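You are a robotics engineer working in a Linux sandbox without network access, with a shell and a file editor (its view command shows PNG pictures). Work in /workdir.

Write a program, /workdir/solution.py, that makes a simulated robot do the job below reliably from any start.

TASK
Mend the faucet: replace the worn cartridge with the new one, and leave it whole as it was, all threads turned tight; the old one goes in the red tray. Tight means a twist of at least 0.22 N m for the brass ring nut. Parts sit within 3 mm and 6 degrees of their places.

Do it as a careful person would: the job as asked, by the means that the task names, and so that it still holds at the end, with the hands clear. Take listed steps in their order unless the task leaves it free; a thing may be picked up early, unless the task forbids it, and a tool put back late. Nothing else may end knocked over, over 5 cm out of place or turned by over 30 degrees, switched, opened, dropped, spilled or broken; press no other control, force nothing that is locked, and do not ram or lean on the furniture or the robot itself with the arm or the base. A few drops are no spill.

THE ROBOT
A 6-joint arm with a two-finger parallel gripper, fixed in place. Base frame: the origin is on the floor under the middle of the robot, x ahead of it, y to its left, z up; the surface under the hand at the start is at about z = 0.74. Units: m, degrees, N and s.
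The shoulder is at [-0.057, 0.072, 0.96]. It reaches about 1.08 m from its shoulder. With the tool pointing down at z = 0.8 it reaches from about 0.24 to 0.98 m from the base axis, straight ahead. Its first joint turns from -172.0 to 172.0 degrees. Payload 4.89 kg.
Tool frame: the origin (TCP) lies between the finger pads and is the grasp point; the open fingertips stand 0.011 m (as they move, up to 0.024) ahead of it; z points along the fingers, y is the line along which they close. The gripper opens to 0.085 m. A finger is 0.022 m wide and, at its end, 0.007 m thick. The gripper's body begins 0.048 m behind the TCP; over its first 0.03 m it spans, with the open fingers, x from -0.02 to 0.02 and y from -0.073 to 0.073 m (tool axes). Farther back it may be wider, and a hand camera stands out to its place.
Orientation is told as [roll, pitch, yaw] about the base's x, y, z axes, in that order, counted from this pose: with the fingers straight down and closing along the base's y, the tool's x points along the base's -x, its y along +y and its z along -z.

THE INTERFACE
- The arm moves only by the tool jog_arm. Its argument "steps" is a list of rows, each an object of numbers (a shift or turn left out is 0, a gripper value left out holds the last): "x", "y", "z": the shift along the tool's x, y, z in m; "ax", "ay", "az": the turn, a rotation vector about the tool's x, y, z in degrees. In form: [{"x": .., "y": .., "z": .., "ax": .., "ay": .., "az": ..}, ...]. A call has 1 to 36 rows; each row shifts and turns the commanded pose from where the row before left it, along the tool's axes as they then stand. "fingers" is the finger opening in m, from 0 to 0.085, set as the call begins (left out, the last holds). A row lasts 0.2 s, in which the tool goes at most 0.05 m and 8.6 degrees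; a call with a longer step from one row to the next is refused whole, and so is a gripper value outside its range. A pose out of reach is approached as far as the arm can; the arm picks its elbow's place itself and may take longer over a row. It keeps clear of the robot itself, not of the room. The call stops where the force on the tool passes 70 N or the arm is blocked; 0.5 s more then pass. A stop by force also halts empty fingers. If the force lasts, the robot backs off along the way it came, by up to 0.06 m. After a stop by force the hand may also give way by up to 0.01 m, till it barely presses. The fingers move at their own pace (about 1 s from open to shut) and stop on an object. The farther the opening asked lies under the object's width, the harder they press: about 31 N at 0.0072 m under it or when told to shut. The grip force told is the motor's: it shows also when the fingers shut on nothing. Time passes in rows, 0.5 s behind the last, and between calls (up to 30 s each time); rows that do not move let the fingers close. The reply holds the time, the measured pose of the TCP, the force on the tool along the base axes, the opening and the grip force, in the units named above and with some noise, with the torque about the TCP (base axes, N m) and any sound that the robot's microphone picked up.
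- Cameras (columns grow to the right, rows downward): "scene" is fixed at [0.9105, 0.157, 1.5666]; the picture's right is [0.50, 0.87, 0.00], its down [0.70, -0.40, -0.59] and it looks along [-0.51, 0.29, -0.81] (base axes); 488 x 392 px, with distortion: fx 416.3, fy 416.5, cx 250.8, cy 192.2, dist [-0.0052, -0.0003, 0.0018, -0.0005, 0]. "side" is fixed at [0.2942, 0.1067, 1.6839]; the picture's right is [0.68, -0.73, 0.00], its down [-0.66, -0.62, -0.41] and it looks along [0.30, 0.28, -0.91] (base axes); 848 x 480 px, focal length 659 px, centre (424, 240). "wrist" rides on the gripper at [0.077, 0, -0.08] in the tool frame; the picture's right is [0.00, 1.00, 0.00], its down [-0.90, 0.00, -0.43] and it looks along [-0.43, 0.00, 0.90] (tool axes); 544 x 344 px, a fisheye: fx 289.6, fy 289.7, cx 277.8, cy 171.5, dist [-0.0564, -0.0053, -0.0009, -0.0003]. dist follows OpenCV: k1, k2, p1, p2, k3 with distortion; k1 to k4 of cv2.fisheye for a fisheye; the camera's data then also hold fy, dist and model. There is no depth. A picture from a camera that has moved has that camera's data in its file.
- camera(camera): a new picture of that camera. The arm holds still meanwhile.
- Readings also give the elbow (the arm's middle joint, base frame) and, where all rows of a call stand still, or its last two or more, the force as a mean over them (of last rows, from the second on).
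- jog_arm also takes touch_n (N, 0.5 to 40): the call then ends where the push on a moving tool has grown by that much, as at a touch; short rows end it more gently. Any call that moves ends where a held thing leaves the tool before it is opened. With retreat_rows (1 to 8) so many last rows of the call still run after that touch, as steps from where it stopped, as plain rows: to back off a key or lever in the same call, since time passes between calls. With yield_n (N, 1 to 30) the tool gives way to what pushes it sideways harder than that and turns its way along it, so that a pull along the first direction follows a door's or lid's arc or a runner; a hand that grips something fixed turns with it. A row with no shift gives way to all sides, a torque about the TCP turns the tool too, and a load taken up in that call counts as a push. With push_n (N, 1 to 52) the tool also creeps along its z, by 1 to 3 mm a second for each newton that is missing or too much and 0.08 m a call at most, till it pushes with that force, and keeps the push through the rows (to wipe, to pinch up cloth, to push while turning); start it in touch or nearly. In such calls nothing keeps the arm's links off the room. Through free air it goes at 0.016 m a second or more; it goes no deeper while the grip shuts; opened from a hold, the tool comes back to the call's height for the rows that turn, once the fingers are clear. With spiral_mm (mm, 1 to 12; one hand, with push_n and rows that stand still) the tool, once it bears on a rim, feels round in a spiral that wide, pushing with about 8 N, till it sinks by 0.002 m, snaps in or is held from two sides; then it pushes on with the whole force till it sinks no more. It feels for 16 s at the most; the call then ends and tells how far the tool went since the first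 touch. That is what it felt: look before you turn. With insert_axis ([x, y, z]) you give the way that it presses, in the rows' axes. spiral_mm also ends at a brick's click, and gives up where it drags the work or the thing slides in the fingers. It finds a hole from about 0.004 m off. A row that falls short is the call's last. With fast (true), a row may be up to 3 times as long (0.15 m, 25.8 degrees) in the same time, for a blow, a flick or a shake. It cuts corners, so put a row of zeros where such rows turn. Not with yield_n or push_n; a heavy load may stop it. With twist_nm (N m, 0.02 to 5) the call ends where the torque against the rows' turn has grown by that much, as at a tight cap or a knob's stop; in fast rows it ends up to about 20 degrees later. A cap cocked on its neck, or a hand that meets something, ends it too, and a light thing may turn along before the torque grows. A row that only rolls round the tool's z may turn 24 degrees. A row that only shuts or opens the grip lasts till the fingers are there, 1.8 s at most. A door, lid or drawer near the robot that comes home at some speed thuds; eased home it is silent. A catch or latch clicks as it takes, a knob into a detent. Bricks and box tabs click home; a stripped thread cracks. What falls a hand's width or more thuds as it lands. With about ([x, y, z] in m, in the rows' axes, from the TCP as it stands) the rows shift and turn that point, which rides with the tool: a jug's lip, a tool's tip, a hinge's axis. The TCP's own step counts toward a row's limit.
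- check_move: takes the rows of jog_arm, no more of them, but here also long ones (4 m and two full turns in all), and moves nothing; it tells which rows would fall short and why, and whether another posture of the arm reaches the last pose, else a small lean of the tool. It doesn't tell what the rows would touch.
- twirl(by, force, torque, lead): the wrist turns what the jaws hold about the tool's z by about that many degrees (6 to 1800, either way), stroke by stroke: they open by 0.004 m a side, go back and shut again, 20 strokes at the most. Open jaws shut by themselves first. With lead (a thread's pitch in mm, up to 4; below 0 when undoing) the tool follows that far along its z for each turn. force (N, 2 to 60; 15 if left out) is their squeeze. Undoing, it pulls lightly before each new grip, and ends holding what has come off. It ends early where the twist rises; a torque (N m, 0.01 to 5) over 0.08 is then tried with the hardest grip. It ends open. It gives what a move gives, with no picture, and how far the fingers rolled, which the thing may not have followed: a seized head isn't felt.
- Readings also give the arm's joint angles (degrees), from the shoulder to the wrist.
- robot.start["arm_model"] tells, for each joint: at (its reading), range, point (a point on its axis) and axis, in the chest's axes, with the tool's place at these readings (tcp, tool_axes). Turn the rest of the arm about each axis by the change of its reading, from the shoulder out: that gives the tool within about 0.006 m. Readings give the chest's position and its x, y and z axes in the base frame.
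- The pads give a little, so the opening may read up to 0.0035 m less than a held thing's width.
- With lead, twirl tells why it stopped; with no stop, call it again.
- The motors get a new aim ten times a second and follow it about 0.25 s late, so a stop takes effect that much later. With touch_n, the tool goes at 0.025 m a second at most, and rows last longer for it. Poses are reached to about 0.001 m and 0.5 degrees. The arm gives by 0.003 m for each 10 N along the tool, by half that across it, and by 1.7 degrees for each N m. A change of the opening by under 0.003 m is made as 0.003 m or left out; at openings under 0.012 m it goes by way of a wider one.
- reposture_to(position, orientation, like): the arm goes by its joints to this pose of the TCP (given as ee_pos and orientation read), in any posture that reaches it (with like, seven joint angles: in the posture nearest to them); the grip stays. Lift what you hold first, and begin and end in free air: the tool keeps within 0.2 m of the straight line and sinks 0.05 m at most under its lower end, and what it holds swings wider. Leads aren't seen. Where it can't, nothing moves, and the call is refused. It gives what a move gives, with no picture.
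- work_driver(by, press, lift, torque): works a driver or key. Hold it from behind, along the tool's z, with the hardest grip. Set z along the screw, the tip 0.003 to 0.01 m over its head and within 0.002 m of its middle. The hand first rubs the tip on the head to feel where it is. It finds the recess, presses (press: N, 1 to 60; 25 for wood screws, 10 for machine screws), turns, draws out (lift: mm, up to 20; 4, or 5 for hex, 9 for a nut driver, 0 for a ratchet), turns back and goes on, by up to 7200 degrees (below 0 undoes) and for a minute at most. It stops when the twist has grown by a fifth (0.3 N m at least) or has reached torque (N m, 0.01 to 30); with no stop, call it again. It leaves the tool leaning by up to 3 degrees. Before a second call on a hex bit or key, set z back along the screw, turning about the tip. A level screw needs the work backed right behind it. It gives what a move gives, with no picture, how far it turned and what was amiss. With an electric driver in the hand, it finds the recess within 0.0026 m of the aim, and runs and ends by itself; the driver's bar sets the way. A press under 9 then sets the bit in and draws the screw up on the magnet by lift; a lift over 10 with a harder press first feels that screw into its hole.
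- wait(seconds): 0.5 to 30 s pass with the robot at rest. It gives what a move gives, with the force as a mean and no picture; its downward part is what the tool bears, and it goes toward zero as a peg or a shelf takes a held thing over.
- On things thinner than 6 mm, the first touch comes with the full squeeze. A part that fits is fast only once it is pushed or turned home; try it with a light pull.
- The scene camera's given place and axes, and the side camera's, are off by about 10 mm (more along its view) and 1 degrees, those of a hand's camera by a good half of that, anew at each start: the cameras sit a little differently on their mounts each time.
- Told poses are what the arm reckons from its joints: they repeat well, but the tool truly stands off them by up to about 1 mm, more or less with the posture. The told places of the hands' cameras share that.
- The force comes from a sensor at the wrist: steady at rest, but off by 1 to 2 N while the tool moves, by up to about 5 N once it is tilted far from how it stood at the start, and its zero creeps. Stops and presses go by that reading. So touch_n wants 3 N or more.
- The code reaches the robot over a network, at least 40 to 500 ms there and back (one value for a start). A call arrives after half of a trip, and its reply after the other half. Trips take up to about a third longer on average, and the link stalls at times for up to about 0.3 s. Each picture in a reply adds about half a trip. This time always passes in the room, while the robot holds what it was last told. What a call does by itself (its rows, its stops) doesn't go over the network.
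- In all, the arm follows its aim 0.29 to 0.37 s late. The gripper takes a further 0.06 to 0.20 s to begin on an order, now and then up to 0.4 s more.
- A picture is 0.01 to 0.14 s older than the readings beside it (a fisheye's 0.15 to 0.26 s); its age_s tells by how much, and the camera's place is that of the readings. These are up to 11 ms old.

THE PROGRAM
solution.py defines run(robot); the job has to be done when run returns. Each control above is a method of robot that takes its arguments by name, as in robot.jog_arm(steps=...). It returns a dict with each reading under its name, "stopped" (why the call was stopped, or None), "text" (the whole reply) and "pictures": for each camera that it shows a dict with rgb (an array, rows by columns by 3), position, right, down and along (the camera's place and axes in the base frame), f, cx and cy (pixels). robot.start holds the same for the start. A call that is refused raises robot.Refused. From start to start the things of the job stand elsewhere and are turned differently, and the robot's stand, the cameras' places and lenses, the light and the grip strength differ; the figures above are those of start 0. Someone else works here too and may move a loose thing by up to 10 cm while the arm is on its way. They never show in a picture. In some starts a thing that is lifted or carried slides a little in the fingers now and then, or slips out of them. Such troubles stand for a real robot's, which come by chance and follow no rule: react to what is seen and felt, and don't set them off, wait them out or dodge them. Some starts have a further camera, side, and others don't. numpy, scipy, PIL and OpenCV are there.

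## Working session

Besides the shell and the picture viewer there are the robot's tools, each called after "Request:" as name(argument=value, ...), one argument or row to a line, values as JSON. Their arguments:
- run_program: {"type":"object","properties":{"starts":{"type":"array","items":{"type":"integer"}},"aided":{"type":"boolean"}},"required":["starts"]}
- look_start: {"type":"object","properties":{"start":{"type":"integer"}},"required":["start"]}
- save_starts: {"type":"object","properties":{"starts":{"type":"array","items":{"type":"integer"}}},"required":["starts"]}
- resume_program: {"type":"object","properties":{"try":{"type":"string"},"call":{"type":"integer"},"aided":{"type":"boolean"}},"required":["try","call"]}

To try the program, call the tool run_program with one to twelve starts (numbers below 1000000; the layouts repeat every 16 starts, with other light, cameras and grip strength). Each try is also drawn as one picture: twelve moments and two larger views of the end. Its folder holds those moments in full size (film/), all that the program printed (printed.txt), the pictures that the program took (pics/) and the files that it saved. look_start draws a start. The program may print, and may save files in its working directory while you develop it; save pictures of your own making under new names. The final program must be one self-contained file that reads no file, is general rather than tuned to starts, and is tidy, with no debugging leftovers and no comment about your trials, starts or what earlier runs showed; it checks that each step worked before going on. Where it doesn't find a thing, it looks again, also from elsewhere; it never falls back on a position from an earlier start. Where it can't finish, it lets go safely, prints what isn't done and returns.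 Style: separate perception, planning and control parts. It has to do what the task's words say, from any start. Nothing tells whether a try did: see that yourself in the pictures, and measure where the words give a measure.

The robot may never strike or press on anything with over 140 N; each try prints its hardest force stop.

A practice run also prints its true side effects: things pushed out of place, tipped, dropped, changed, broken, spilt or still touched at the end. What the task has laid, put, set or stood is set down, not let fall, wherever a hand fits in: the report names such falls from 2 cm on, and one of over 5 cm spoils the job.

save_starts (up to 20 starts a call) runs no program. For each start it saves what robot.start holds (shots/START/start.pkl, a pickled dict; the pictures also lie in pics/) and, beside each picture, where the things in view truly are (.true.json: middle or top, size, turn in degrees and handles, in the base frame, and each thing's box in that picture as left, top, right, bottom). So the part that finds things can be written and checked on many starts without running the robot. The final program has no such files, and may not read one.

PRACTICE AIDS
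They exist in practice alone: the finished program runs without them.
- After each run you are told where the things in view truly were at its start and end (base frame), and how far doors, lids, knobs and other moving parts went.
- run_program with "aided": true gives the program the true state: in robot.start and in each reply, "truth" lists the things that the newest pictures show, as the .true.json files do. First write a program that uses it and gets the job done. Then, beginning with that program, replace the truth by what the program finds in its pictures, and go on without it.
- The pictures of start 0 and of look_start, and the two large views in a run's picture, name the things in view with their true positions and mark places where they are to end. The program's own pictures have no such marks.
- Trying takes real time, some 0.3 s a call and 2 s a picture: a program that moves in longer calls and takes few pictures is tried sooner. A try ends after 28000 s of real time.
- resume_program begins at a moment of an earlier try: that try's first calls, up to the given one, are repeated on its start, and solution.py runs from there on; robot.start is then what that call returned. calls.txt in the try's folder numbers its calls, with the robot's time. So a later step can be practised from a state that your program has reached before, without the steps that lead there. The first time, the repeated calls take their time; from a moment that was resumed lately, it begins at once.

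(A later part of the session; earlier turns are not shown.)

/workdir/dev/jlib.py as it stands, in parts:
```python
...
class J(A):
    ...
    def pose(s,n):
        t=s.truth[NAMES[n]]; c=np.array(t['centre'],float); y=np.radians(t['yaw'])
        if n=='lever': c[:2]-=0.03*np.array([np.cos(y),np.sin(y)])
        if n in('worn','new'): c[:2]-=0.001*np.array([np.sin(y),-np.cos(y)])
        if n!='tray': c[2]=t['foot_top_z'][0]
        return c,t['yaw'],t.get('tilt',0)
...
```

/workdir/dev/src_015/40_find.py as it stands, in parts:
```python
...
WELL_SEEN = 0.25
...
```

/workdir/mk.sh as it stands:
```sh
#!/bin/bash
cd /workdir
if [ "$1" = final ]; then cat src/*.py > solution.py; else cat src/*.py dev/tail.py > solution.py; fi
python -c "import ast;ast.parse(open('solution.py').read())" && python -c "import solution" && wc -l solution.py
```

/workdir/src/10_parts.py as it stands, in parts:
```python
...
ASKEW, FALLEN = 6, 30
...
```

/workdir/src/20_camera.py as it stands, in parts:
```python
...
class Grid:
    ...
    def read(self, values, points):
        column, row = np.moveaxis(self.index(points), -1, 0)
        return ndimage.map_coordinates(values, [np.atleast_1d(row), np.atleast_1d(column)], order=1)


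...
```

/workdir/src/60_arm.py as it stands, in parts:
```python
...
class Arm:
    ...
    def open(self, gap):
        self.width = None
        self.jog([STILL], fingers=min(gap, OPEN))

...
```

```bash
cd /workdir && cat src/70_job.py dev/tail.py
```

```text
# ---------------------------------------------------------------- the job

TRIES = 9
TIGHT = 0.4
# Views of the table around the faucet: offset of the aim in x and y, distance, yaw and pitch.
SURVEY = ((-0.08, -0.08, 0.30, 0, 20), (0.0, -0.05, 0.36, 0, 0), (-0.05, -0.05, 0.33, 45, 0), (-0.02, -0.03, 0.33, 90, -10),
          (0.0, -0.05, 0.33, 135, 0), (0.0, -0.05, 0.33, 180, 0), (-0.05, -0.08, 0.30, 180, 20), (-0.05, -0.08, 0.30, 90, 20))
# Ever wider searches for a lost part: radius, height of the hand, and its yaws.
SEARCH = ((0.14, 0.22, (0, 90)), (0.14, 0.2, (180, -45)), (0.35, 0.3, (45, 135)), (0.35, 0.3, (0, 90, 180)))


class Job:
    def __init__(self, robot):
        self.robot, self.arm = robot, Arm(robot)
        self.lever, self.dome, self.nut, self.worn, self.new = self.parts = faucet_parts()
        self.mount, self.scene = np.zeros(6), None
        self.held = self.grasp = None

    @property
    def load(self):
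        """The points of the held part in the tool's frame."""
        return self.grasp.place(self.held.shape.points) if self.held else None

    # ---- looking

    def look(self):
        view = View(self.robot.camera(camera="wrist")["pictures"]["wrist"], self.mount)
        hand = self.arm.hand
        view.hide_hand(hand, self.arm.gap)
        if self.held:
            view.hide(hand.position + self.load @ hand.axes.T)
        view.faucet = self.scene and self.scene.faucet
        return view

    def look_from_above(self, point, yaws, height=0.125):
        views = []
        for yaw in yaws:
            self.hover(drawn_in(Hand(at_height(point, self.scene.table.z + height), yaw)))
            views.append(self.look())
        return views

    def spot_faucet(self):
        """Rough poses of the faucet, seen from the height at which the hand starts."""
        z = self.arm.hand.position[2]
        cameras = [name for name in self.robot.start["pictures"] if name != "wrist"]
        places = likely_places([View(self.robot.camera(camera=name)["pictures"][name]) for name in cameras])
        places += [at_height(BASE + 0.7 * heading(angle), TABLE_GUESS) for angle in (50, 30, 70, 10, -10)]
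        for place in places:
            views = []
            for yaw in (60, 120):
                self.arm.move(aimed_at(place, 0.42, yaw).at(z))
                views.append(self.look())
            faucet = find_faucet(views, place, 0.22)
            if faucet.score > WELL_SEEN:
                yield faucet

    def survey(self):
        """Calibrates the camera and maps the faucet, the tray, the new cartridge and the free table."""
        for rough in self.spot_faucet():
            views = []
            for x, y, distance, yaw, pitch in SURVEY:
                self.arm.move(aimed_at(at_height(rough.position + (x, y, 0), TABLE_GUESS + 0.02), distance, yaw, pitch))
                views.append(self.look())
            self.arm.move(Hand(self.arm.hand.position, 90).at(self.robot.start["ee_pos"][2]))
            mount, z, agreeing = calibrate(views, rough.position + (-0.05, -0.05, 0))
            faucet = find_faucet(views[1::2], at_height(rough.position, z), 0.05)
            faucet = fit_outline(WHOLE, faucet, views, (3, 3, 1, 0.05, 0.05, 2))
            if agreeing > 100 and faucet.score > 1.25 * WELL_SEEN:
                break
        else:
            raise Trouble("the faucet was not found")
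        self.mount, faucet = mount, Pose(faucet.position, turn("z", faucet.yaw))
        table = Table(views, faucet)
        tray = find_tray(views[::2], table) or find_tray(views[1::2], table)
        if not tray:
            raise Trouble("the red tray was not found")
        self.scene = Scene(table, faucet, tray, self.parts)
        table.map_out(self.scene.things())
        for view in views:
            view.faucet = faucet
        self.new.pose = find_part(self.new, self.scene, views[1::2], faucet.position, 0.35)
        if not self.new.pose:
            self.new.pose = Pose(faucet.position - (0.15, 0, 0))
            self.locate(self.new)
        table.map_out(self.scene.things())

    def inspect(self, part):
        """Looks closely at where the part should be and takes its pose; tells whether it is there."""
        middle, keyed = part.middle, part is self.new and not part.seated
        yaws = [easy_yaw(middle) + yaw for yaw in ((-135, -45, 45, 135) if keyed else (-45, 45))]
        views = self.look_from_above(middle, yaws if self.arm.hand.yaw < easy_yaw(middle) else yaws[::-1])
        if part.seated:
            pose = fit_outline(part.shape, part.pose, views, (2, 2, 1.5, 0.2, 0.2, 2), reaches=(3, 2, 2))
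        else:
            pose = find_part(part, self.scene, views, middle, 0.03)
            if not pose or pose.score < CLEARLY_SEEN or apart(pose.place(part.shape.middle), middle) > 0.02:
                pose = find_part(part, self.scene, views, middle, 0.1)
        if not pose or pose.score < WELL_SEEN:
            return False
        standing_cartridge = part.shape is CARTRIDGE and not part.seated and pose.tilt < ASKEW
        part.pose = turn_cartridge(pose, views) if standing_cartridge else pose
        return True

    def locate(self, part):
        """Finds the part: where it was last, else around there, else anywhere on the table."""
        last = part.middle
        for radius, height, yaws in SEARCH:
            if self.inspect(part):
                return
            part.seated = False
            middle = last if radius < 0.3 else self.scene.faucet.position - (0.05, 0.05, 0)
            part.pose = find_part(part, self.scene, self.look_from_above(middle, yaws, height), middle, radius) or part.pose
        if not self.inspect(part):
            raise Trouble(f"the {part.name} was not found")

    # ---- handling

    def travel(self, goal):
        """Up, across and down to the goal, clear of everything known."""
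        arm = self.arm
        for stop in route(arm.hand, goal, travel_boxes(arm.gap, self.load), self.scene, self.scene.obstacles(without=self.held)):
            hand = arm.hand
            if np.linalg.norm(stop.position - hand.position) > 0.003 or abs(stop.yaw - hand.yaw) + abs(stop.pitch - hand.pitch) > 2:
                if not arm.move(stop, 0.025 if self.held else 0.04):
                    raise Mishap("the hand was stopped on its way")

    def hover(self, goal):
        """Travels to the lowest safe height above the goal."""
        z = safe_height(goal, goal, travel_boxes(self.arm.gap, self.load), self.scene, self.scene.obstacles(without=self.held))
        self.travel(goal.at(max(z, goal.position[2])))

    def reach(self, part, final_yaw=None):
        """Brings the open fingers round the part, after a last look at it."""
        self.locate(part)
        grip, gap = choose_grip(part, self.scene, final_yaw)
        self.hover(grip)
        now = fit_outline(part.shape, part.pose, [self.look()], STANDING, reaches=(4, 3, 2))
        if now.score < 0.7 * WELL_SEEN or apart(now.place(part.shape.middle), part.middle) > 0.003:
            raise Mishap(f"the {part.name} has moved")
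        self.arm.open(gap)
        if self.arm.lower(grip, 0.005):
            raise Mishap(f"something is in the way of the {part.name}")
        self.arm.align(grip)

    def take(self, part, final_yaw=None):
        """Grips the part and draws it clear of where it stands."""
        self.reach(part, final_yaw)
        arm, grasp = self.arm, self.arm.hand.grasp_of(part.pose)
        if part is self.nut and part.seated:
            self.unscrew()
        arm.close(part.span)
        part.seated = False
        if not arm.move(arm.hand.raised(0.015), 0.003, touch_n=25):
            raise Mishap(f"the {part.name} is stuck")
        self.held, self.grasp = part, grasp

    def unscrew(self):
        """Undoes the nut until a light pull lifts it."""
        arm, grip = self.arm, self.scene.seat(self.nut).place(self.nut.hold * UP)
        for degrees in (900, 250, 250, 250, 500, 500, 1000):
            arm.twirl(-degrees, torque=1.0)
            if arm.told("come off"):
                return
            arm.move(Hand(grip, arm.hand.yaw), 0.004)
            arm.close(self.nut.width)
            if arm.move(arm.hand.raised(0.005), 0.001, touch_n=6):
                return
        raise Trouble("the nut does not come off")

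    def let_go(self, rise=0.04):
        """Opens the fingers a little, draws the hand up, and opens them wide."""
        self.held = None
        if self.arm.reading["grip_force"] > 10:
            self.arm.open(self.arm.gap + 0.02)
        self.arm.move(self.arm.hand.raised(rise), 0.02)
        self.arm.open(OPEN)

    def set_down(self, goal):
        """Lowers the held part until it rests, with the hand at about `goal`, and lets it go; tells whether it could."""
        if all(self.arm.lower(goal.raised(0.014), 0.005) for _ in range(2)):
            return False
        self.arm.lower(goal.raised(-0.005))
        self.held.pose = goal.carries(self.grasp)
        self.let_go()
        return True

    def park(self):
        """Puts the held part on a free piece of the table, tipping it towards upright if it had fallen."""
        part = self.held
        for _ in range(TRIES):
            goal = parking_place(part, self.grasp, self.arm.hand.yaw, self.scene)
            self.hover(goal)
            spot = at_height(goal.position, self.scene.table.z)
            footprint = (goal.carries(self.grasp).place(part.shape.points) - spot) * (1.3, 1.3, 0) + spot
            if is_bare(self.look(), footprint) and self.set_down(goal):
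                return
            self.scene.clutter.append(spot + CARTRIDGE.points[::2])
        raise Trouble(f"there is no room to put the {part.name} down")

    def take_upright(self, part, final_yaw=None):
        """Takes the part and tells whether it is held upright; if not, it is set down nearer to upright."""
        self.take(part, final_yaw)
        if part.pose.tilt > ASKEW:
            self.park()
        return self.held is part

    def put_in_tray(self):
        for rise in np.linspace(0.1, 0.2, TRIES):
            expected = self.scene.tray.position
            spot = expected - 0.012 * heading(bearing(expected - BASE)) + (TRAY_FLOOR + self.held.hold) * UP
            goal = Hand(spot, self.arm.hand.yaw if reachable(Hand(spot, self.arm.hand.yaw)) else easy_yaw(spot))
            self.hover(drawn_in(goal.raised(rise)))
            tray = find_tray([self.look()], self.scene.table)
            self.scene.tray = tray or self.scene.tray
            if tray and apart(tray.position, expected) < 0.008:
                self.hover(goal)
                if self.set_down(goal):
                    return
        raise Trouble("the red tray was not found")

    def recover(self):
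        """After a mishap: empties the hand and draws it up, so that the next try begins with a look."""
        arm = self.arm
        if self.held:
            if arm.width:
                arm.lower(arm.hand.at(self.scene.table.z))
            under = at_height(arm.hand.position, self.scene.floor(arm.hand.position))
            self.held.pose = Pose(under, turn("z", arm.hand.carries(self.grasp).yaw))
        self.let_go()

    def persist(self, attempt, *arguments):
        """Repeats an attempt until it tells that its aim is reached."""
        why = "it did not work"
        for _ in range(TRIES):
            try:
                if attempt(*arguments):
                    return
            except Mishap as mishap:
                why = str(mishap)
                self.recover()
        raise Trouble(why)

    # ---- the steps

    def take_off(self, part):
        if not part.seated:
            self.locate(part)
        if apart(part.middle, self.scene.faucet.position) < 0.08:
            self.take(part)
            self.park()
            self.locate(part)
        return apart(part.middle, self.scene.faucet.position) >= 0.08

    def find_axis(self):
        """The bare brass nut shows the faucet's axis more exactly than the chrome did."""
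        middle = self.scene.faucet.position
        views = self.look_from_above(middle, easy_yaw(middle) + np.array([135, 45, -45, -135]))
        nut = fit_outline(NUT, Pose(middle + (self.nut.seat - 0.004) * UP), views, (2, 2, 2, 0.1, 0.1, 1))
        if nut.score > WELL_SEEN:
            self.scene.faucet.position = at_height(nut.position, middle[2])
            self.nut.pose, self.worn.pose = Pose(nut.position), self.scene.seat(self.worn)
        return nut.score > WELL_SEEN

    def discard(self, part):
        if not self.take_upright(part):
            return False
        self.put_in_tray()
        self.locate(part)
        return self.scene.in_tray(part.middle)

    def put_on(self, part):
        arm, seat = self.arm, self.scene.seat(part)
        if not self.take_upright(part, seat.yaw):
            return False
        yaw = easy_yaw(seat.position) if part.round else arm.hand.yaw + seat.yaw - arm.hand.carries(self.grasp).yaw
        goal = Hand(seat.position + part.hold * UP, wound(yaw, seat.position))
        self.travel(goal.raised(part.rim + MARGIN))
        if not arm.feel_home(goal, part.rim, part.slack, (0, 0) if part.round else (0, 5, -5, 10, -10)):
            self.park()
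            return False
        arm.push(8)
        self.let_go()
        part.pose, part.seated = seat, True
        part.seated = self.inspect(part)
        return part.seated

    def tighten(self):
        arm, seat = self.arm, self.scene.seat(self.nut)
        grip = Hand(seat.position + self.nut.hold * UP, easy_yaw(seat.position))
        self.hover(grip)
        arm.open(self.nut.width + 0.02)
        for _ in range(4):
            arm.lower(replace(grip, yaw=arm.hand.yaw), 0.004)
            arm.twirl(1500, torque=TIGHT)
            if arm.reading["stopped"]:
                break
        arm.close(self.nut.width)
        tight = arm.resists_twist(0.3)
        self.let_go()
        return tight

    def press_lever(self):
        """Presses the lever onto the stem with the shut fingertips, then tries it with a light pull."""
        arm, seat = self.arm, self.scene.seat(self.lever)
        grip = Hand(seat.position + self.lever.hold * UP, wound(seat.yaw, seat.position))
        self.hover(grip)
        arm.jog([STILL], fingers=0.0)
        arm.lower(grip.raised(fingertip(0.0) - 0.004))
        any("snap" in arm.push(force) for force in (30, 38, 46))
        arm.move(grip.raised(0.04), 0.01)
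        arm.open(self.lever.width + 0.02)
        arm.lower(grip, 0.004)
        arm.jog([STILL] * 4)
        unloaded = arm.lift
        arm.close(self.lever.width)
        fast = arm.resists_pull(unloaded, 2.5)
        self.let_go()
        self.lever.pose = seat
        return fast and self.inspect(self.lever)

    def steps(self):
        return [("find the parts", self.survey),
                ("take the lever off", lambda: self.persist(self.take_off, self.lever)),
                ("take the dome off", lambda: self.persist(self.take_off, self.dome)),
                ("find the faucet's axis", lambda: self.persist(self.find_axis)),
                ("unscrew the nut", lambda: self.persist(self.take_off, self.nut)),
                ("put the worn cartridge in the tray", lambda: self.persist(self.discard, self.worn)),
                ("put the new cartridge in", lambda: self.persist(self.put_on, self.new)),
                ("put the nut on", lambda: self.persist(self.put_on, self.nut)),
                ("tighten the nut", lambda: self.persist(self.tighten)),
                ("put the dome on", lambda: self.persist(self.put_on, self.dome)),
                ("put the lever on", lambda: self.persist(self.put_on, self.lever)),
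                ("press the lever home", lambda: self.persist(self.press_lever))]

    def withdraw(self):
        """Puts down whatever is still held and takes the hand clear."""
        try:
            if self.held:
                self.park()
        except (Trouble, Mishap):
            pass
        self.recover()
        hand = self.arm.hand
        self.arm.move(Hand(hand.position, hand.yaw).at(self.robot.start["ee_pos"][2]))


def run(robot):
    job = Job(robot)
    steps = job.steps()
    for done, (name, step) in enumerate(steps):
        try:
            step()
        except (Trouble, Mishap, robot.Refused) as trouble:
            print(f"Could not {name}: {trouble}. Not done: {', '.join(left for left, _ in steps[done:])}.")
            break
    else:
        print("The faucet is mended, and the worn cartridge is in the red tray.")
    job.withdraw()


# ======== development wrapper (not part of the final program)
import pickle, time, traceback, functools
np.set_printoptions(precision=4, suppress=True, linewidth=200)
_run = run
_LOG = []; _S = dict(depth=0, truth={}, job=None, last=None)
_N = {"lever": "chrome lever", "dome": "chrome dome cover", "nut": "brass ring nut", "worn cartridge": "worn cartridge", "new cartridge": "new cartridge"}
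def _p(*a): print(f"{_S['last']['t']:5.0f}", '  ' * _S['depth'], *a)
def _truth(part):
    t = _S['truth'].get(_N[part.name])
    if not t: return ''
    c = np.array(t['centre'], float); y = t.get('yaw', 0)
    if part.name == 'lever': c -= 0.03 * heading(y)
    if 'cartr' in part.name: c -= 0.001 * heading(y - 90)
    c[2] = t['foot_top_z'][0]
    if t.get('tilt', 0) > 5: return f"TOPPLED true centre {t['centre']} yaw {y} tilt {t['tilt']} z {t['foot_top_z']} mine {part.pose.place((part.shape.low + part.shape.high) / 2)}"
    return f"ERR {np.round((part.pose.position - c) * 1000, 1)} yaw {wrap(part.pose.yaw - y):.1f} truetilt {t.get('tilt')}"
def _fmt(x):
    if isinstance(x, Pose): return f"Pose({x.position} yaw {x.yaw:.1f} tilt {x.tilt:.1f} sc {x.score:.2f})"
    if isinstance(x, Hand): return f"Hand({x.position} yaw {x.yaw:.1f} p {x.pitch:.0f})"
    if isinstance(x, Part): return x.name
    if isinstance(x, (list, tuple)) and x and isinstance(x[0], View): return f"{len(x)} views"
    if isinstance(x, tuple): return '(' + ', '.join(map(_fmt, x)) + ')'
    if isinstance(x, (Scene, Job, Arm, Table, Shape, View)): return ''
    if isinstance(x, np.ndarray) and x.size > 6: return 'arr'
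    if isinstance(x, float): return f"{x:.4g}"
    if callable(x): return getattr(x, '__name__', 'f')
    return str(x)[:60].replace('\n', ' ')
def _wrap(f, enter=False):
    @functools.wraps(f)
    def g(*a, **k):
        args = ' '.join(s for s in map(_fmt, a) if s)
        if enter: _p('>', f.__name__, args, f"[call {_S['calls']}]"); _S['depth'] += 1
        t = time.process_time()
        try: r = f(*a, **k)
        except Exception as e:
            if enter: _S['depth'] -= 1
            _p('!', f.__name__, type(e).__name__, e); raise
        if enter: _S['depth'] -= 1
        extra = ''
        if f.__name__ in ('inspect', 'reach'): extra = _fmt(a[1].pose) + ' ' + _truth(a[1])
        if f.__name__ in ('find_axis', 'survey'): extra = _fmt(a[0].scene.faucet) + _fmt(a[0].new.pose) + str(a[0].mount)
        if f.__name__ in ('lower', 'push', 'align'): extra = f"at {a[0].hand.position} F {a[0].lift}"; r_ = r
        if f.__name__ == 'lower' and not r: return r
        _p('<' if enter else '-', f.__name__, '' if enter else args, '=>', _fmt(r) if f.__name__ != 'push' else '', extra, f"cpu {time.process_time() - t:.0f}" if time.process_time() - t > 3 and not enter else '')
        return r
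    return g
for _n in ('find_faucet', 'find_tray', 'find_part', 'calibrate', 'choose_grip', 'parking_place', 'turn_cartridge', 'is_bare'):
    if _n in globals(): globals()[_n] = _wrap(globals()[_n])
for _n in ('inspect', 'reach', 'set_down', 'recover', 'unscrew'):
    if hasattr(Job, _n): setattr(Job, _n, _wrap(getattr(Job, _n)))
for _n in ('survey', 'take_off', 'find_axis', 'discard', 'put_on', 'tighten', 'press_lever', 'stand_up', 'final_look'):
    if hasattr(Job, _n): setattr(Job, _n, _wrap(getattr(Job, _n), True))
for _n in ('lower', 'push', 'feel_home', 'resists_twist', 'resists_pull'):
    setattr(Arm, _n, _wrap(getattr(Arm, _n)))
class _Robot:
    def __init__(s, r): s.r = r; s.start = r.start; s.Refused = r.Refused; _S['last'] = r.start; _S['calls'] = 0
    def __getattr__(s, name):
        def call(**k):
            _S['calls'] += 1
            d = getattr(s.r, name)(**k)
            if name == 'camera':
                for t in d.get('truth') or []:
                    o = _S['truth'].get(t['name']); j = _S['job']
                    c = lambda t: np.array(t.get('centre') or t.get('top'))
                    if o and 'tube' not in t['name'] and apart(c(o), c(t)) > 0.004 and not (j and j.held and _N[j.held.name] == t['name']):
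                        _p('TRUE moved', t['name'], c(o), '->', c(t), 'yaw', t.get('yaw'), 'tilt', t.get('tilt'))
                    _S['truth'][t['name']] = t
                _LOG.append((f"{_S['calls']}", dict(_S['last'], **d)))
                return d
            _S['last'] = d
            ex = [l for l in d['text'].split('\n') if not l.startswith(('t:', 'ee_pos', 'orientation', 'ft_', 'finger_gap', 'grip_force', 'joint angles', 'elbow', 'chest', 'joints allow', 'mean force', 'stops so far'))]
            ex = [l.replace('; the commanded pose is now the measured one', '') for l in ex]
            if ex and not (len(ex) == 1 and 'touch' in ex[0] and 'stopped' in ex[0]): _p('    *', name, ' | '.join(ex)[:250], 'z', d['ee_pos'][2], 'gap', d['finger_gap'], 'Tz', d['ft_torque'][2])
            return d
        return call
_init = Job.__init__
def _i(self, robot): _init(self, robot); _S['job'] = self
Job.__init__ = _i
def run(robot):
    try: _run(_Robot(robot))
    except Exception: traceback.print_exc(); print(traceback.format_exc())
    j = _S['job']
    try: pickle.dump(dict(log=_LOG, mount=j.mount, faucet=j.scene and (j.scene.faucet.position, j.scene.faucet.yaw)), open('log.pkl', 'wb'))
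    except Exception as e: print('no log', e)
```

```bash
cd /workdir && python - <<'E'
import re
p='src/70_job.py'; s=open(p).read()
s=s.replace("""        if not pose or pose.score < WELL_SEEN:
            return False
        standing_cartridge""","""        if not pose or pose.score < WELL_SEEN * (1.15 if pose.tilt > ASKEW else 1.0):
            return False
        standing_cartridge""")
open(p,'w').write(s)
E
./mk.sh
```

```text
1639 solution.py
```

Request:
run_program(
  starts=[4,6,7,8,10,11],
  aided=true,
)

```text
start 4: the program ran to its end; ended at 986 s after 371 calls; force stops 0; side effects: none; picture: runs/017_start4/film.png
truly, at the start (base frame, m): new cartridge middle [0.445, 0.463, 0.779], turned -20.0 degrees; chrome dome cover middle [0.637, 0.58, 0.841], turned 0.0 degrees; chrome lever middle [0.667, 0.58, 0.879], turned 0.0 degrees; red tray top [0.816, 0.471, 0.744], turned -35.0 degrees; green tube middle [0.252, 0.484, 0.744]; green tube plug middle [0.292, 0.597, 0.748], turned 0.0 degrees; red tube middle [0.119, 0.485, 0.744]; green tube plug middle [0.212, 0.597, 0.748], turned 0.0 degrees; red tube plug middle [0.159, 0.597, 0.748], turned 0.0 degrees; red tube plug middle [0.079, 0.597, 0.748], turned 0.0 degrees
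truly, at the end (base frame, m): new cartridge middle [0.638, 0.579, 0.838], turned 0.0 degrees; chrome dome cover middle [0.637, 0.58, 0.841], turned 3.0 degrees; chrome lever middle [0.667, 0.58, 0.879], turned 1.0 degrees; worn cartridge middle [0.804, 0.465, 0.783], turned 0.0 degrees; red tray top [0.816, 0.471, 0.744], turned -35.0 degrees; faucet leaflet middle [0.623, 0.875, 0.873], turned -8.0 degrees; red tray middle [0.816, 0.471, 0.754], turned -35.0 degrees
h lever 0.001902 => None Pose([0.6063 0.7001 0.7403] yaw 0.1 tilt 0.1 sc 0.46) ERR [0.3 0.1 0.3] yaw 0.1 truetilt 0 
  848        * jog_arm stopped in row 5: the held thing left the tool z 0.8908 gap 0.0 Tz -0.02
  848  ! put_on Mishap a part slipped out of the fingers
  853  - recover  => None  
  853  > put_on lever [call 312]
  855    TRUE moved chrome lever [0.636 0.7   0.758] -> [0.607 0.702 0.758] yaw -36.0 tilt 0
  859    - find_part lever 2 views [0.6068 0.7003 0.7576] 0.03 => Pose([0.5822 0.7197 0.7404] yaw -37.2 tilt 0.0 sc 0.46)  
  859    - find_part lever 2 views [0.6068 0.7003 0.7576] 0.1 => Pose([0.5822 0.7197 0.7404] yaw -37.2 tilt 0.0 sc 0.46)  cpu 22
  859    - inspect lever => True Pose([0.5822 0.7197 0.7404] yaw -37.2 tilt 0.0 sc 0.46) ERR [-0.5  0.   0.4] yaw -1.2 truetilt 0 cpu 24
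  859    - choose_grip lever 0.001902 => (Hand([0.5822 0.7197 0.7664] yaw -37.2 p 0), 0.06)  
  898    - reach lever 0.001902 => None Pose([0.5822 0.7197 0.7404] yaw -37.2 tilt 0.0 sc 0.46) ERR [-0.5  0.   0.4] yaw -1.2 truetilt 0 cpu 24
  918        * jog_arm stopped in row 14: the force on the tool changed by as much as was asked; the commanded pose now lies on the row's line, as far along as the tool got z 0.8886 gap 0.04 Tz 0.01
  918    - lower Hand([0.6377 0.5803 0.8846] yaw 0.1 p 0) => True at [0.6373 0.5802 0.8886] F 0.8 
  918    - feel_home Hand([0.6377 0.5803 0.8876] yaw 0.1 p 0) 0.014 0.009 (0, 5, -5, 10, -10) => True  
  921    - push 8 =>  at [0.6374 0.5801 0.8885] F 4.6 
  930    TRUE moved chrome lever [0.607 0.702 0.758] -> [0.667 0.581 0.88 ] yaw 1.0 tilt 0
  934    - inspect lever => True Pose([0.6376 0.5807 0.8616] yaw -0.2 tilt 0.0 sc 0.56) ERR [ 0.6  0.3 -0.4] yaw -1.2 truetilt 0 
  934  < put_on  => True  
  934  > press_lever  [call 343]
  943        * jog_arm stopped in row 13: the force on the tool changed by as much as was asked; the commanded pose now lies on the row's line, as far along as the tool got z 0.9129 gap 0.0 Tz 0.0
  943    - lower Hand([0.6377 0.5803 0.9081] yaw 0.0 p 0) => True at [0.6378 0.5807 0.9129] F 1.1 
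  945        * jog_arm heard: snap z 0.9117 gap 0.0 Tz -0.01
  946    - push 30 =>  at [0.6375 0.5804 0.9118] F 17.9 
  970    - resists_pull 0.66 2.5 => True  
  981    - inspect lever => True Pose([0.6374 0.5801 0.8608] yaw 1.2 tilt 0.1 sc 0.59) ERR [ 0.4  0.6 -0.2] yaw 0.2 truetilt 0 
  981  < press_lever  => True  
The faucet is mended, and the worn cartridge is in the red tray.
  984  - recover  => None

start 6: the program ran to its end; ended at 766 s after 295 calls; force stops 0; side effects: none; picture: runs/017_start6/film.png
truly, at the start (base frame, m): new cartridge middle [0.422, 0.505, 0.779], turned 133.0 degrees; chrome dome cover middle [0.537, 0.53, 0.841], turned 0.0 degrees; chrome lever middle [0.567, 0.53, 0.879], turned 0.0 degrees; red tray top [0.718, 0.389, 0.744], turned -26.0 degrees; red tray middle [0.718, 0.389, 0.754], turned -26.0 degrees
truly, at the end (base frame, m): new cartridge middle [0.537, 0.529, 0.838], turned 0.0 degrees; chrome dome cover middle [0.538, 0.53, 0.841], turned 3.0 degrees; chrome lever middle [0.567, 0.529, 0.879], turned -1.0 degrees; worn cartridge middle [0.708, 0.381, 0.783], turned 1.0 degrees; red tray top [0.718, 0.389, 0.744], turned -26.0 degrees; faucet leaflet middle [0.519, 0.741, 0.873], turned 7.0 degrees; red tray middle [0.718, 0.389, 0.754], turned -26.0 degrees
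 tool got z 0.8512 gap 0.054 Tz -0.01
  659    - lower Hand([0.5369 0.53   0.849 ] yaw 37.2 p 0) => True at [0.5371 0.5296 0.8512] F 0.9 
  659    - feel_home Hand([0.5369 0.53   0.852 ] yaw 37.2 p 0) 0.018 0.009 (0, 0) => True  
  662    - push 8 =>  at [0.5371 0.5297 0.8512] F 2.9 
  670    TRUE moved chrome dome cover [0.416 0.42  0.755] -> [0.538 0.53  0.841] yaw 3.0 tilt 0
  674    - inspect dome => True Pose([0.5372 0.5303 0.8258] yaw -0.0 tilt 0.0 sc 0.50) ERR [-0.8  0.3 -0.2] yaw -3.0 truetilt 0 
  674  < put_on  => True  
  674  > put_on lever [call 244]
  681    - find_part lever 2 views [0.5065 0.4102 0.7567] 0.03 => Pose([0.5063 0.4101 0.7396] yaw 1.1 tilt 0.0 sc 0.52)  
  681    - inspect lever => True Pose([0.5063 0.4101 0.7396] yaw 1.1 tilt 0.0 sc 0.52) ERR [-0.7  0.1 -0.4] yaw 1.1 truetilt 0 
  681    - choose_grip lever -0.03111 => (Hand([0.5064 0.4101 0.7656] yaw 1.1 p 0), 0.06)  
  693    - reach lever -0.03111 => None Pose([0.5063 0.4101 0.7396] yaw 1.1 tilt 0.0 sc 0.52) ERR [-0.7  0.1 -0.4] yaw 1.1 truetilt 0 
  708        * jog_arm stopped in row 14: the force on the tool changed by as much as was asked; the commanded pose now lies on the row's line, as far along as the tool got z 0.8889 gap 0.04 Tz -0.02
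  708    - lower Hand([0.5369 0.53   0.884 ] yaw 0.2 p 0) => True at [0.5367 0.5296 0.8889] F 1.2 
  708    - feel_home Hand([0.5369 0.53   0.887 ] yaw 0.2 p 0) 0.014 0.009 (0, 5, -5, 10, -10) => True  
  711    - push 8 =>  at [0.5369 0.5298 0.8889] F 4.8 
  718    TRUE moved chrome lever [0.537 0.41  0.758] -> [0.567 0.529 0.88 ] yaw -1.0 tilt 0
  722    - inspect lever => True Pose([0.5369 0.5301 0.8615] yaw -1.4 tilt 0.0 sc 0.57) ERR [-0.1  0.6 -0.5] yaw -0.4 truetilt 0 
  722  < put_on  => True  
  722  > press_lever  [call 270]
  731        * jog_arm stopped in row 12: the force on the tool changed by as much as was asked; the commanded pose now lies on the row's line, as far along as the tool got z 0.9125 gap 0.0 Tz 0.0
  731    - lower Hand([0.5369 0.53   0.9075] yaw -0.0 p 0) => True at [0.5372 0.5297 0.9125] F 0.9 
  733        * jog_arm heard: snap z 0.9111 gap 0.0 Tz -0.02
  734    - push 30 =>  at [0.5369 0.5298 0.9112] F 16.6 
  749    - resists_pull 0.67 2.5 => True  
  761    - inspect lever => True Pose([0.5366 0.5301 0.8604] yaw -1.3 tilt 0.0 sc 0.56) ERR [-0.4  0.6 -0.6] yaw -0.3 truetilt 0 
  761  < press_lever  => True  
The faucet is mended, and the worn cartridge is in the red tray.
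  764  - recover  => None

start 7: the program ran to its end; ended at 406 s after 96 calls; force stops 0; side effects: none; picture: runs/017_start7/film.png
truly, at the start (base frame, m): new cartridge middle [0.441, 0.679, 0.779], turned -67.0 degrees; chrome dome cover middle [0.587, 0.68, 0.841], turned 0.0 degrees; chrome lever middle [0.617, 0.68, 0.879], turned 0.0 degrees; red tray top [0.759, 0.55, 0.744], turned -10.0 degrees; red tube middle [0.069, 0.585, 0.744]; red tube plug middle [0.029, 0.697, 0.748], turned 0.0 degrees; green tube middle [0.202, 0.584, 0.744]; red tube plug middle [0.109, 0.697, 0.748], turned 0.0 degrees; green tube plug middle [0.162, 0.697, 0.748], turned 0.0 degrees; green tube plug middle [0.242, 0.697, 0.748], turned 0.0 degrees
truly, at the end (base frame, m): new cartridge middle [0.441, 0.679, 0.779], turned -67.0 degrees; chrome dome cover middle [0.587, 0.68, 0.841], turned 0.0 degrees; chrome lever middle [0.744, 0.788, 0.758], turned -16.0 degrees; worn cartridge middle [0.587, 0.679, 0.838], turned 0.0 degrees; red tray top [0.759, 0.55, 0.744], turned -10.0 degrees; faucet leaflet middle [0.575, 0.917, 0.873], turned -1.0 degrees; red tray middle [0.759, 0.55, 0.754], turned -10.0 degrees
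w 16.6 truetilt 0 cpu 25
  128    - find_part lever 2 views [0.5878 0.6796 0.7724] 0.14 => Pose([0.7011 0.7862 0.7698] yaw -16.0 tilt 142.8 sc 0.37)  cpu 38
  164    - find_part lever 2 views [0.7066 0.7949 0.7563] 0.03 => Pose([0.7139 0.7926 0.7656] yaw 0.5 tilt 174.6 sc 0.25)  
  164    - find_part lever 2 views [0.7066 0.7949 0.7563] 0.1 => Pose([0.7139 0.7926 0.7656] yaw 0.5 tilt 174.6 sc 0.25)  cpu 12
  164    - inspect lever => False Pose([0.7011 0.7862 0.7698] yaw -16.0 tilt 142.8 sc 0.37) ERR [-14.1 -10.   29.8] yaw -0.0 truetilt 0 cpu 14
  193    - find_part lever 2 views [0.5878 0.6796 0.7724] 0.14 => Pose([0.7153 0.7956 0.7648] yaw -12.6 tilt 168.1 sc 0.34)  cpu 39
  235    - find_part lever 2 views [0.7183 0.7973 0.7482] 0.03 => Pose([0.7163 0.7945 0.7394] yaw -15.7 tilt 0.0 sc 0.25)  
  235    - find_part lever 2 views [0.7183 0.7973 0.7482] 0.1 => Pose([0.7142 0.7912 0.7663] yaw 1.9 tilt 175.7 sc 0.23)  cpu 15
  235    - inspect lever => False Pose([0.7153 0.7956 0.7648] yaw -12.6 tilt 168.1 sc 0.34) ERR [ 0.1 -0.7 24.8] yaw 3.4 truetilt 0 cpu 18
  261    - find_part lever 2 views [0.5373 0.6297 0.7394] 0.35 => Pose([0.7124 0.7909 0.7394] yaw -13.4 tilt 0.0 sc 0.29)  cpu 87
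  305    - find_part lever 2 views [0.7124 0.7909 0.7564] 0.03 => Pose([0.7146 0.791  0.7663] yaw 24.0 tilt 176.5 sc 0.24)  
  305    - find_part lever 2 views [0.7124 0.7909 0.7564] 0.1 => Pose([0.7144 0.7911 0.7664] yaw 3.0 tilt 176.0 sc 0.23)  cpu 16
  305    - inspect lever => False Pose([0.7124 0.7909 0.7394] yaw -13.4 tilt 0.0 sc 0.29) ERR [-2.8 -5.4 -0.6] yaw 2.6 truetilt 0 cpu 19
  334    - find_part lever 3 views [0.5373 0.6297 0.7394] 0.35 => Pose([0.5823 0.6732 0.8396] yaw -8.4 tilt 10.2 sc 0.33)  cpu 140
  372    - find_part lever 2 views [0.5838 0.6759 0.8563] 0.03 => Pose([0.5809 0.6766 0.864 ] yaw -12.9 tilt 1.2 sc 0.22)  
  372    - find_part lever 2 views [0.5838 0.6759 0.8563] 0.1 => Pose([0.5809 0.6766 0.864 ] yaw -12.9 tilt 1.2 sc 0.22)  cpu 32
  372    - inspect lever => False Pose([0.5823 0.6732 0.8396] yaw -8.4 tilt 10.2 sc 0.33) ERR [-132.8 -123.    99.6] yaw 7.6 truetilt 0 cpu 35
  372  ! take_off Trouble the lever was not found
Could not take the lever off: the lever was not found. Not done: take the lever off, take the dome off, find the faucet's axis, unscrew the nut, put the worn cartridge in the tray, put the new cartridge in, put the nut on, tighten the nut, put the dome on, put the lever on, press the lever home.
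  404  - recover  => None

start 8: the program ran to its end; ended at 792 s after 292 calls; force stops 0; side effects: none; picture: runs/017_start8/film.png
truly, at the start (base frame, m): new cartridge middle [0.518, 0.468, 0.779], turned -21.0 degrees; chrome dome cover middle [0.537, 0.63, 0.841], turned 0.0 degrees; chrome lever middle [0.567, 0.63, 0.879], turned 0.0 degrees; red tray top [0.687, 0.484, 0.744], turned 4.0 degrees; green tube plug middle [0.112, 0.647, 0.748], turned 0.0 degrees; red tube plug middle [0.059, 0.647, 0.748], turned 0.0 degrees; green tube plug middle [0.192, 0.647, 0.748], turned 0.0 degrees; green tube middle [0.152, 0.534, 0.744]; red tube plug middle [-0.021, 0.647, 0.748], turned 0.0 degrees; red tube middle [0.019, 0.535, 0.744]
truly, at the end (base frame, m): new cartridge middle [0.538, 0.629, 0.838], turned 0.0 degrees; chrome dome cover middle [0.537, 0.63, 0.841], turned -6.0 degrees; chrome lever middle [0.567, 0.63, 0.879], turned 0.0 degrees; worn cartridge middle [0.677, 0.475, 0.783], turned 0.0 degrees; red tray top [0.687, 0.484, 0.744], turned 4.0 degrees; faucet leaflet middle [0.54, 0.876, 0.873], turned 18.0 degrees; red tray middle [0.687, 0.484, 0.754], turned 4.0 degrees
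ar along as the tool got z 0.8543 gap 0.0544 Tz 0.0
  673    - lower Hand([0.5374 0.6305 0.8507] yaw 43.1 p 0) => True at [0.5376 0.6303 0.8543] F 1.2 
  673    - feel_home Hand([0.5374 0.6305 0.8537] yaw 43.1 p 0) 0.018 0.009 (0, 0) => True  
  676    - push 8 =>  at [0.5377 0.6302 0.8542] F 5.5 
  685    TRUE moved chrome dome cover [0.407 0.639 0.755] -> [0.537 0.63  0.841] yaw -6.0 tilt 0
  689    - inspect dome => True Pose([0.5377 0.6303 0.8277] yaw -0.3 tilt 0.0 sc 0.48) ERR [0.7 0.3 1.7] yaw 5.7 truetilt 0 
  689  < put_on  => True  
  689  > put_on lever [call 238]
  697    - find_part lever 2 views [0.4175 0.5305 0.7582] 0.03 => Pose([0.4176 0.5304 0.7413] yaw -0.6 tilt 0.0 sc 0.50)  
  697    - inspect lever => True Pose([0.4176 0.5304 0.7413] yaw -0.6 tilt 0.0 sc 0.50) ERR [0.6 0.4 1.3] yaw -0.6 truetilt 0 
  697    - choose_grip lever -0.2115 => (Hand([0.4176 0.5304 0.7673] yaw -0.6 p 0), 0.06)  
  713    - reach lever -0.2115 => None Pose([0.4176 0.5304 0.7413] yaw -0.6 tilt 0.0 sc 0.50) ERR [0.6 0.4 1.3] yaw -0.6 truetilt 0 
  728        * jog_arm stopped in row 15: the force on the tool changed by as much as was asked; the commanded pose now lies on the row's line, as far along as the tool got z 0.8896 gap 0.04 Tz 0.0
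  728    - lower Hand([0.5374 0.6305 0.8857] yaw 0.3 p 0) => True at [0.5376 0.6303 0.8896] F 2.0 
  728    - feel_home Hand([0.5374 0.6305 0.8887] yaw 0.3 p 0) 0.014 0.009 (0, 5, -5, 10, -10) => True  
  731    - push 8 =>  at [0.5376 0.6303 0.8896] F 3.8 
  740    TRUE moved chrome lever [0.447 0.53  0.758] -> [0.567 0.63  0.88 ] yaw 0.0 tilt 0
  744    - inspect lever => True Pose([0.5372 0.6302 0.8638] yaw -0.8 tilt 0.0 sc 0.47) ERR [0.2 0.2 1.8] yaw -0.8 truetilt 0 
  744  < put_on  => True  
  744  > press_lever  [call 266]
  753        * jog_arm stopped in row 12: the force on the tool changed by as much as was asked; the commanded pose now lies on the row's line, as far along as the tool got z 0.9136 gap 0.0 Tz 0.01
  753    - lower Hand([0.5374 0.6305 0.9091] yaw -0.2 p 0) => True at [0.5374 0.6305 0.9136] F 1.7 
  755        * jog_arm heard: snap z 0.9121 gap 0.0 Tz 0.0
  756    - push 30 =>  at [0.5375 0.6307 0.9121] F 18.0 
  776    - resists_pull 0.45 2.5 => True  
  787    - inspect lever => True Pose([0.5377 0.6298 0.8621] yaw 1.3 tilt 0.0 sc 0.52) ERR [ 0.7 -0.2  1.1] yaw 1.3 truetilt 0 
  787  < press_lever  => True  
The faucet is mended, and the worn cartridge is in the red tray.
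  790  - recover  => None

start 10: the program ran to its end; ended at 755 s after 304 calls; force stops 0; side effects: none; picture: runs/017_start10/film.png
truly, at the start (base frame, m): new cartridge middle [0.355, 0.428, 0.779], turned 20.0 degrees; chrome dome cover middle [0.487, 0.53, 0.841], turned 0.0 degrees; chrome lever middle [0.517, 0.53, 0.879], turned 0.0 degrees; red tray top [0.671, 0.43, 0.744], turned 14.0 degrees
truly, at the end (base frame, m): new cartridge middle [0.487, 0.529, 0.838], turned -1.0 degrees; chrome dome cover middle [0.486, 0.53, 0.841], turned -8.0 degrees; chrome lever middle [0.517, 0.53, 0.879], turned 0.0 degrees; worn cartridge middle [0.663, 0.421, 0.783], turned 0.0 degrees; red tray top [0.671, 0.43, 0.744], turned 14.0 degrees; faucet leaflet middle [0.431, 0.756, 0.873], turned -16.0 degrees; red tray middle [0.671, 0.43, 0.754], turned 14.0 degrees
ool got z 0.8523 gap 0.0548 Tz 0.02
  650    - lower Hand([0.4878 0.53   0.8485] yaw 39.7 p 0) => True at [0.4867 0.53   0.8523] F 0.6 
  650    - feel_home Hand([0.4878 0.53   0.8515] yaw 39.7 p 0) 0.018 0.009 (0, 0) => True  
  653    - push 8 =>  at [0.4868 0.5299 0.8523] F 5.0 
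  661    TRUE moved chrome dome cover [0.357 0.52  0.755] -> [0.486 0.53  0.841] yaw -8.0 tilt 0
  665    - inspect dome => True Pose([0.4868 0.5304 0.8252] yaw 0.0 tilt 0.0 sc 0.46) ERR [ 0.8  0.4 -0.8] yaw 8.0 truetilt 0 
  665  < put_on  => True  
  665  > put_on lever [call 254]
  672    - find_part lever 2 views [0.3064 0.5999 0.7561] 0.03 => Pose([0.3062 0.6001 0.7391] yaw -0.2 tilt 0.0 sc 0.46)  
  672    - inspect lever => True Pose([0.3062 0.6001 0.7391] yaw -0.2 tilt 0.0 sc 0.46) ERR [ 0.2  0.1 -0.9] yaw -0.2 truetilt 0 
  672    - choose_grip lever -0.07868 => (Hand([0.3062 0.6002 0.7651] yaw -0.2 p 0), 0.06)  
  685    - reach lever -0.07868 => None Pose([0.3062 0.6001 0.7391] yaw -0.2 tilt 0.0 sc 0.46) ERR [ 0.2  0.1 -0.9] yaw -0.2 truetilt 0 
  700        * jog_arm stopped in row 15: the force on the tool changed by as much as was asked; the commanded pose now lies on the row's line, as far along as the tool got z 0.8881 gap 0.04 Tz 0.03
  700    - lower Hand([0.4878 0.53   0.8835] yaw 0.2 p 0) => True at [0.4873 0.5295 0.8881] F 0.7 
  700    - feel_home Hand([0.4878 0.53   0.8865] yaw 0.2 p 0) 0.014 0.009 (0, 5, -5, 10, -10) => True  
  703    - push 8 =>  at [0.4876 0.5296 0.8879] F 5.0 
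  711    TRUE moved chrome lever [0.336 0.6   0.758] -> [0.517 0.53  0.88 ] yaw 0.0 tilt 0
  714    - inspect lever => True Pose([0.4879 0.5301 0.8608] yaw -0.2 tilt 0.1 sc 0.58) ERR [ 0.9  0.1 -1.2] yaw -0.2 truetilt 0 
  714  < put_on  => True  
  714  > press_lever  [call 280]
  723        * jog_arm stopped in row 12: the force on the tool changed by as much as was asked; the commanded pose now lies on the row's line, as far along as the tool got z 0.913 gap 0.0 Tz 0.01
  723    - lower Hand([0.4878 0.53   0.907 ] yaw -0.1 p 0) => True at [0.4875 0.5299 0.913 ] F 1.0 
  725        * jog_arm heard: snap z 0.9115 gap 0.0 Tz 0.02
  726    - push 30 =>  at [0.4876 0.5306 0.9116] F 15.0 
  742    - resists_pull 0.31 2.5 => True  
  751    - inspect lever => True Pose([0.4876 0.5299 0.8601] yaw -0.2 tilt 0.1 sc 0.58) ERR [ 0.6 -0.1 -0.9] yaw -0.2 truetilt 0 
  751  < press_lever  => True  
The faucet is mended, and the worn cartridge is in the red tray.
  754  - recover  => None

start 11: the program ran to its end; ended at 758 s after 309 calls; force stops 0; side effects: none; picture: runs/017_start11/film.png
truly, at the start (base frame, m): new cartridge middle [0.367, 0.423, 0.779], turned -51.0 degrees; chrome dome cover middle [0.487, 0.53, 0.841], turned 0.0 degrees; chrome lever middle [0.517, 0.53, 0.879], turned 0.0 degrees; red tray top [0.606, 0.407, 0.744], turned 12.0 degrees
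truly, at the end (base frame, m): new cartridge middle [0.487, 0.529, 0.838], turned 0.0 degrees; chrome dome cover middle [0.488, 0.53, 0.841], turned 3.0 degrees; chrome lever middle [0.517, 0.53, 0.879], turned 1.0 degrees; worn cartridge middle [0.596, 0.398, 0.783], turned 0.0 degrees; red tray top [0.606, 0.407, 0.744], turned 12.0 degrees; faucet leaflet middle [0.427, 0.778, 0.873], turned 15.0 degrees; red tray middle [0.606, 0.407, 0.754], turned 12.0 degrees
0.42) ERR [-0.3 -0.1 -0. ] yaw -3.3 truetilt 0 
  645  < put_on  => True  
  645  > put_on lever [call 249]
  652    - find_part lever 2 views [0.3076 0.5283 0.7572] 0.03 => Pose([0.3075 0.5282 0.7402] yaw 0.3 tilt 0.1 sc 0.44)  
  652    - inspect lever => True Pose([0.3075 0.5282 0.7402] yaw 0.3 tilt 0.1 sc 0.44) ERR [ 0.5 -0.8  0.2] yaw 0.3 truetilt 0 
  652    - choose_grip lever -0.2221 => (Hand([0.3075 0.5282 0.7662] yaw 0.3 p 0), 0.06)  
  664    - reach lever -0.2221 => None Pose([0.3075 0.5282 0.7402] yaw 0.3 tilt 0.1 sc 0.44) ERR [ 0.5 -0.8  0.2] yaw 0.3 truetilt 0 
  680        * jog_arm stopped in row 9: the force on the tool changed by as much as was asked; the commanded pose now lies on the row's line, as far along as the tool got z 0.8999 gap 0.04 Tz 0.01
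  680    - lower Hand([0.4877 0.5294 0.8848] yaw -0.2 p 0) => True at [0.4877 0.53   0.8999] F -1.3 
  698        * jog_arm the tool went since the first touch: [-0.0007, 0.0001, -0.0002] z 0.8881 gap 0.04 Tz 0.0
  699    - push 10 =>  at [0.4864 0.5299 0.8881] F 2.8 
  700        * jog_arm stopped in row 3: the force on the tool changed by as much as was asked; the commanded pose now lies on the row's line, as far along as the tool got z 0.8881 gap 0.04 Tz 0.01
  700    - lower Hand([0.4864 0.5299 0.8848] yaw 0.6 p 0) => True at [0.4865 0.53   0.8881] F 0.5 
  700    - feel_home Hand([0.4877 0.5294 0.8878] yaw -0.2 p 0) 0.014 0.009 (0, 5, -5, 10, -10) => True  
  703    - push 8 =>  at [0.4866 0.53   0.8881] F 4.6 
  710    TRUE moved chrome lever [0.337 0.529 0.758] -> [0.517 0.53  0.88 ] yaw 1.0 tilt 0
  714    - inspect lever => True Pose([0.4871 0.5298 0.8619] yaw -0.2 tilt 0.0 sc 0.56) ERR [ 0.1  0.3 -0.1] yaw -1.2 truetilt 0 
  714  < put_on  => True  
  714  > press_lever  [call 282]
  722        * jog_arm stopped in row 12: the force on the tool changed by as much as was asked; the commanded pose now lies on the row's line, as far along as the tool got z 0.9138 gap 0.0 Tz 0.01
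  722    - lower Hand([0.4877 0.5294 0.9082] yaw -0.2 p 0) => True at [0.4873 0.5295 0.9138] F 1.3 
  724        * jog_arm heard: snap z 0.9127 gap 0.0 Tz 0.01
  725    - push 30 =>  at [0.4873 0.5294 0.9128] F 15.2 
  744    - resists_pull 0.84 2.5 => True  
  754    - inspect lever => True Pose([0.4875 0.5298 0.861 ] yaw 0.7 tilt 0.1 sc 0.61) ERR [ 0.5  0.3 -0. ] yaw -0.3 truetilt 0 
  754  < press_lever  => True  
The faucet is mended, and the worn cartridge is in the red tray.
  756  - recover  => None
```

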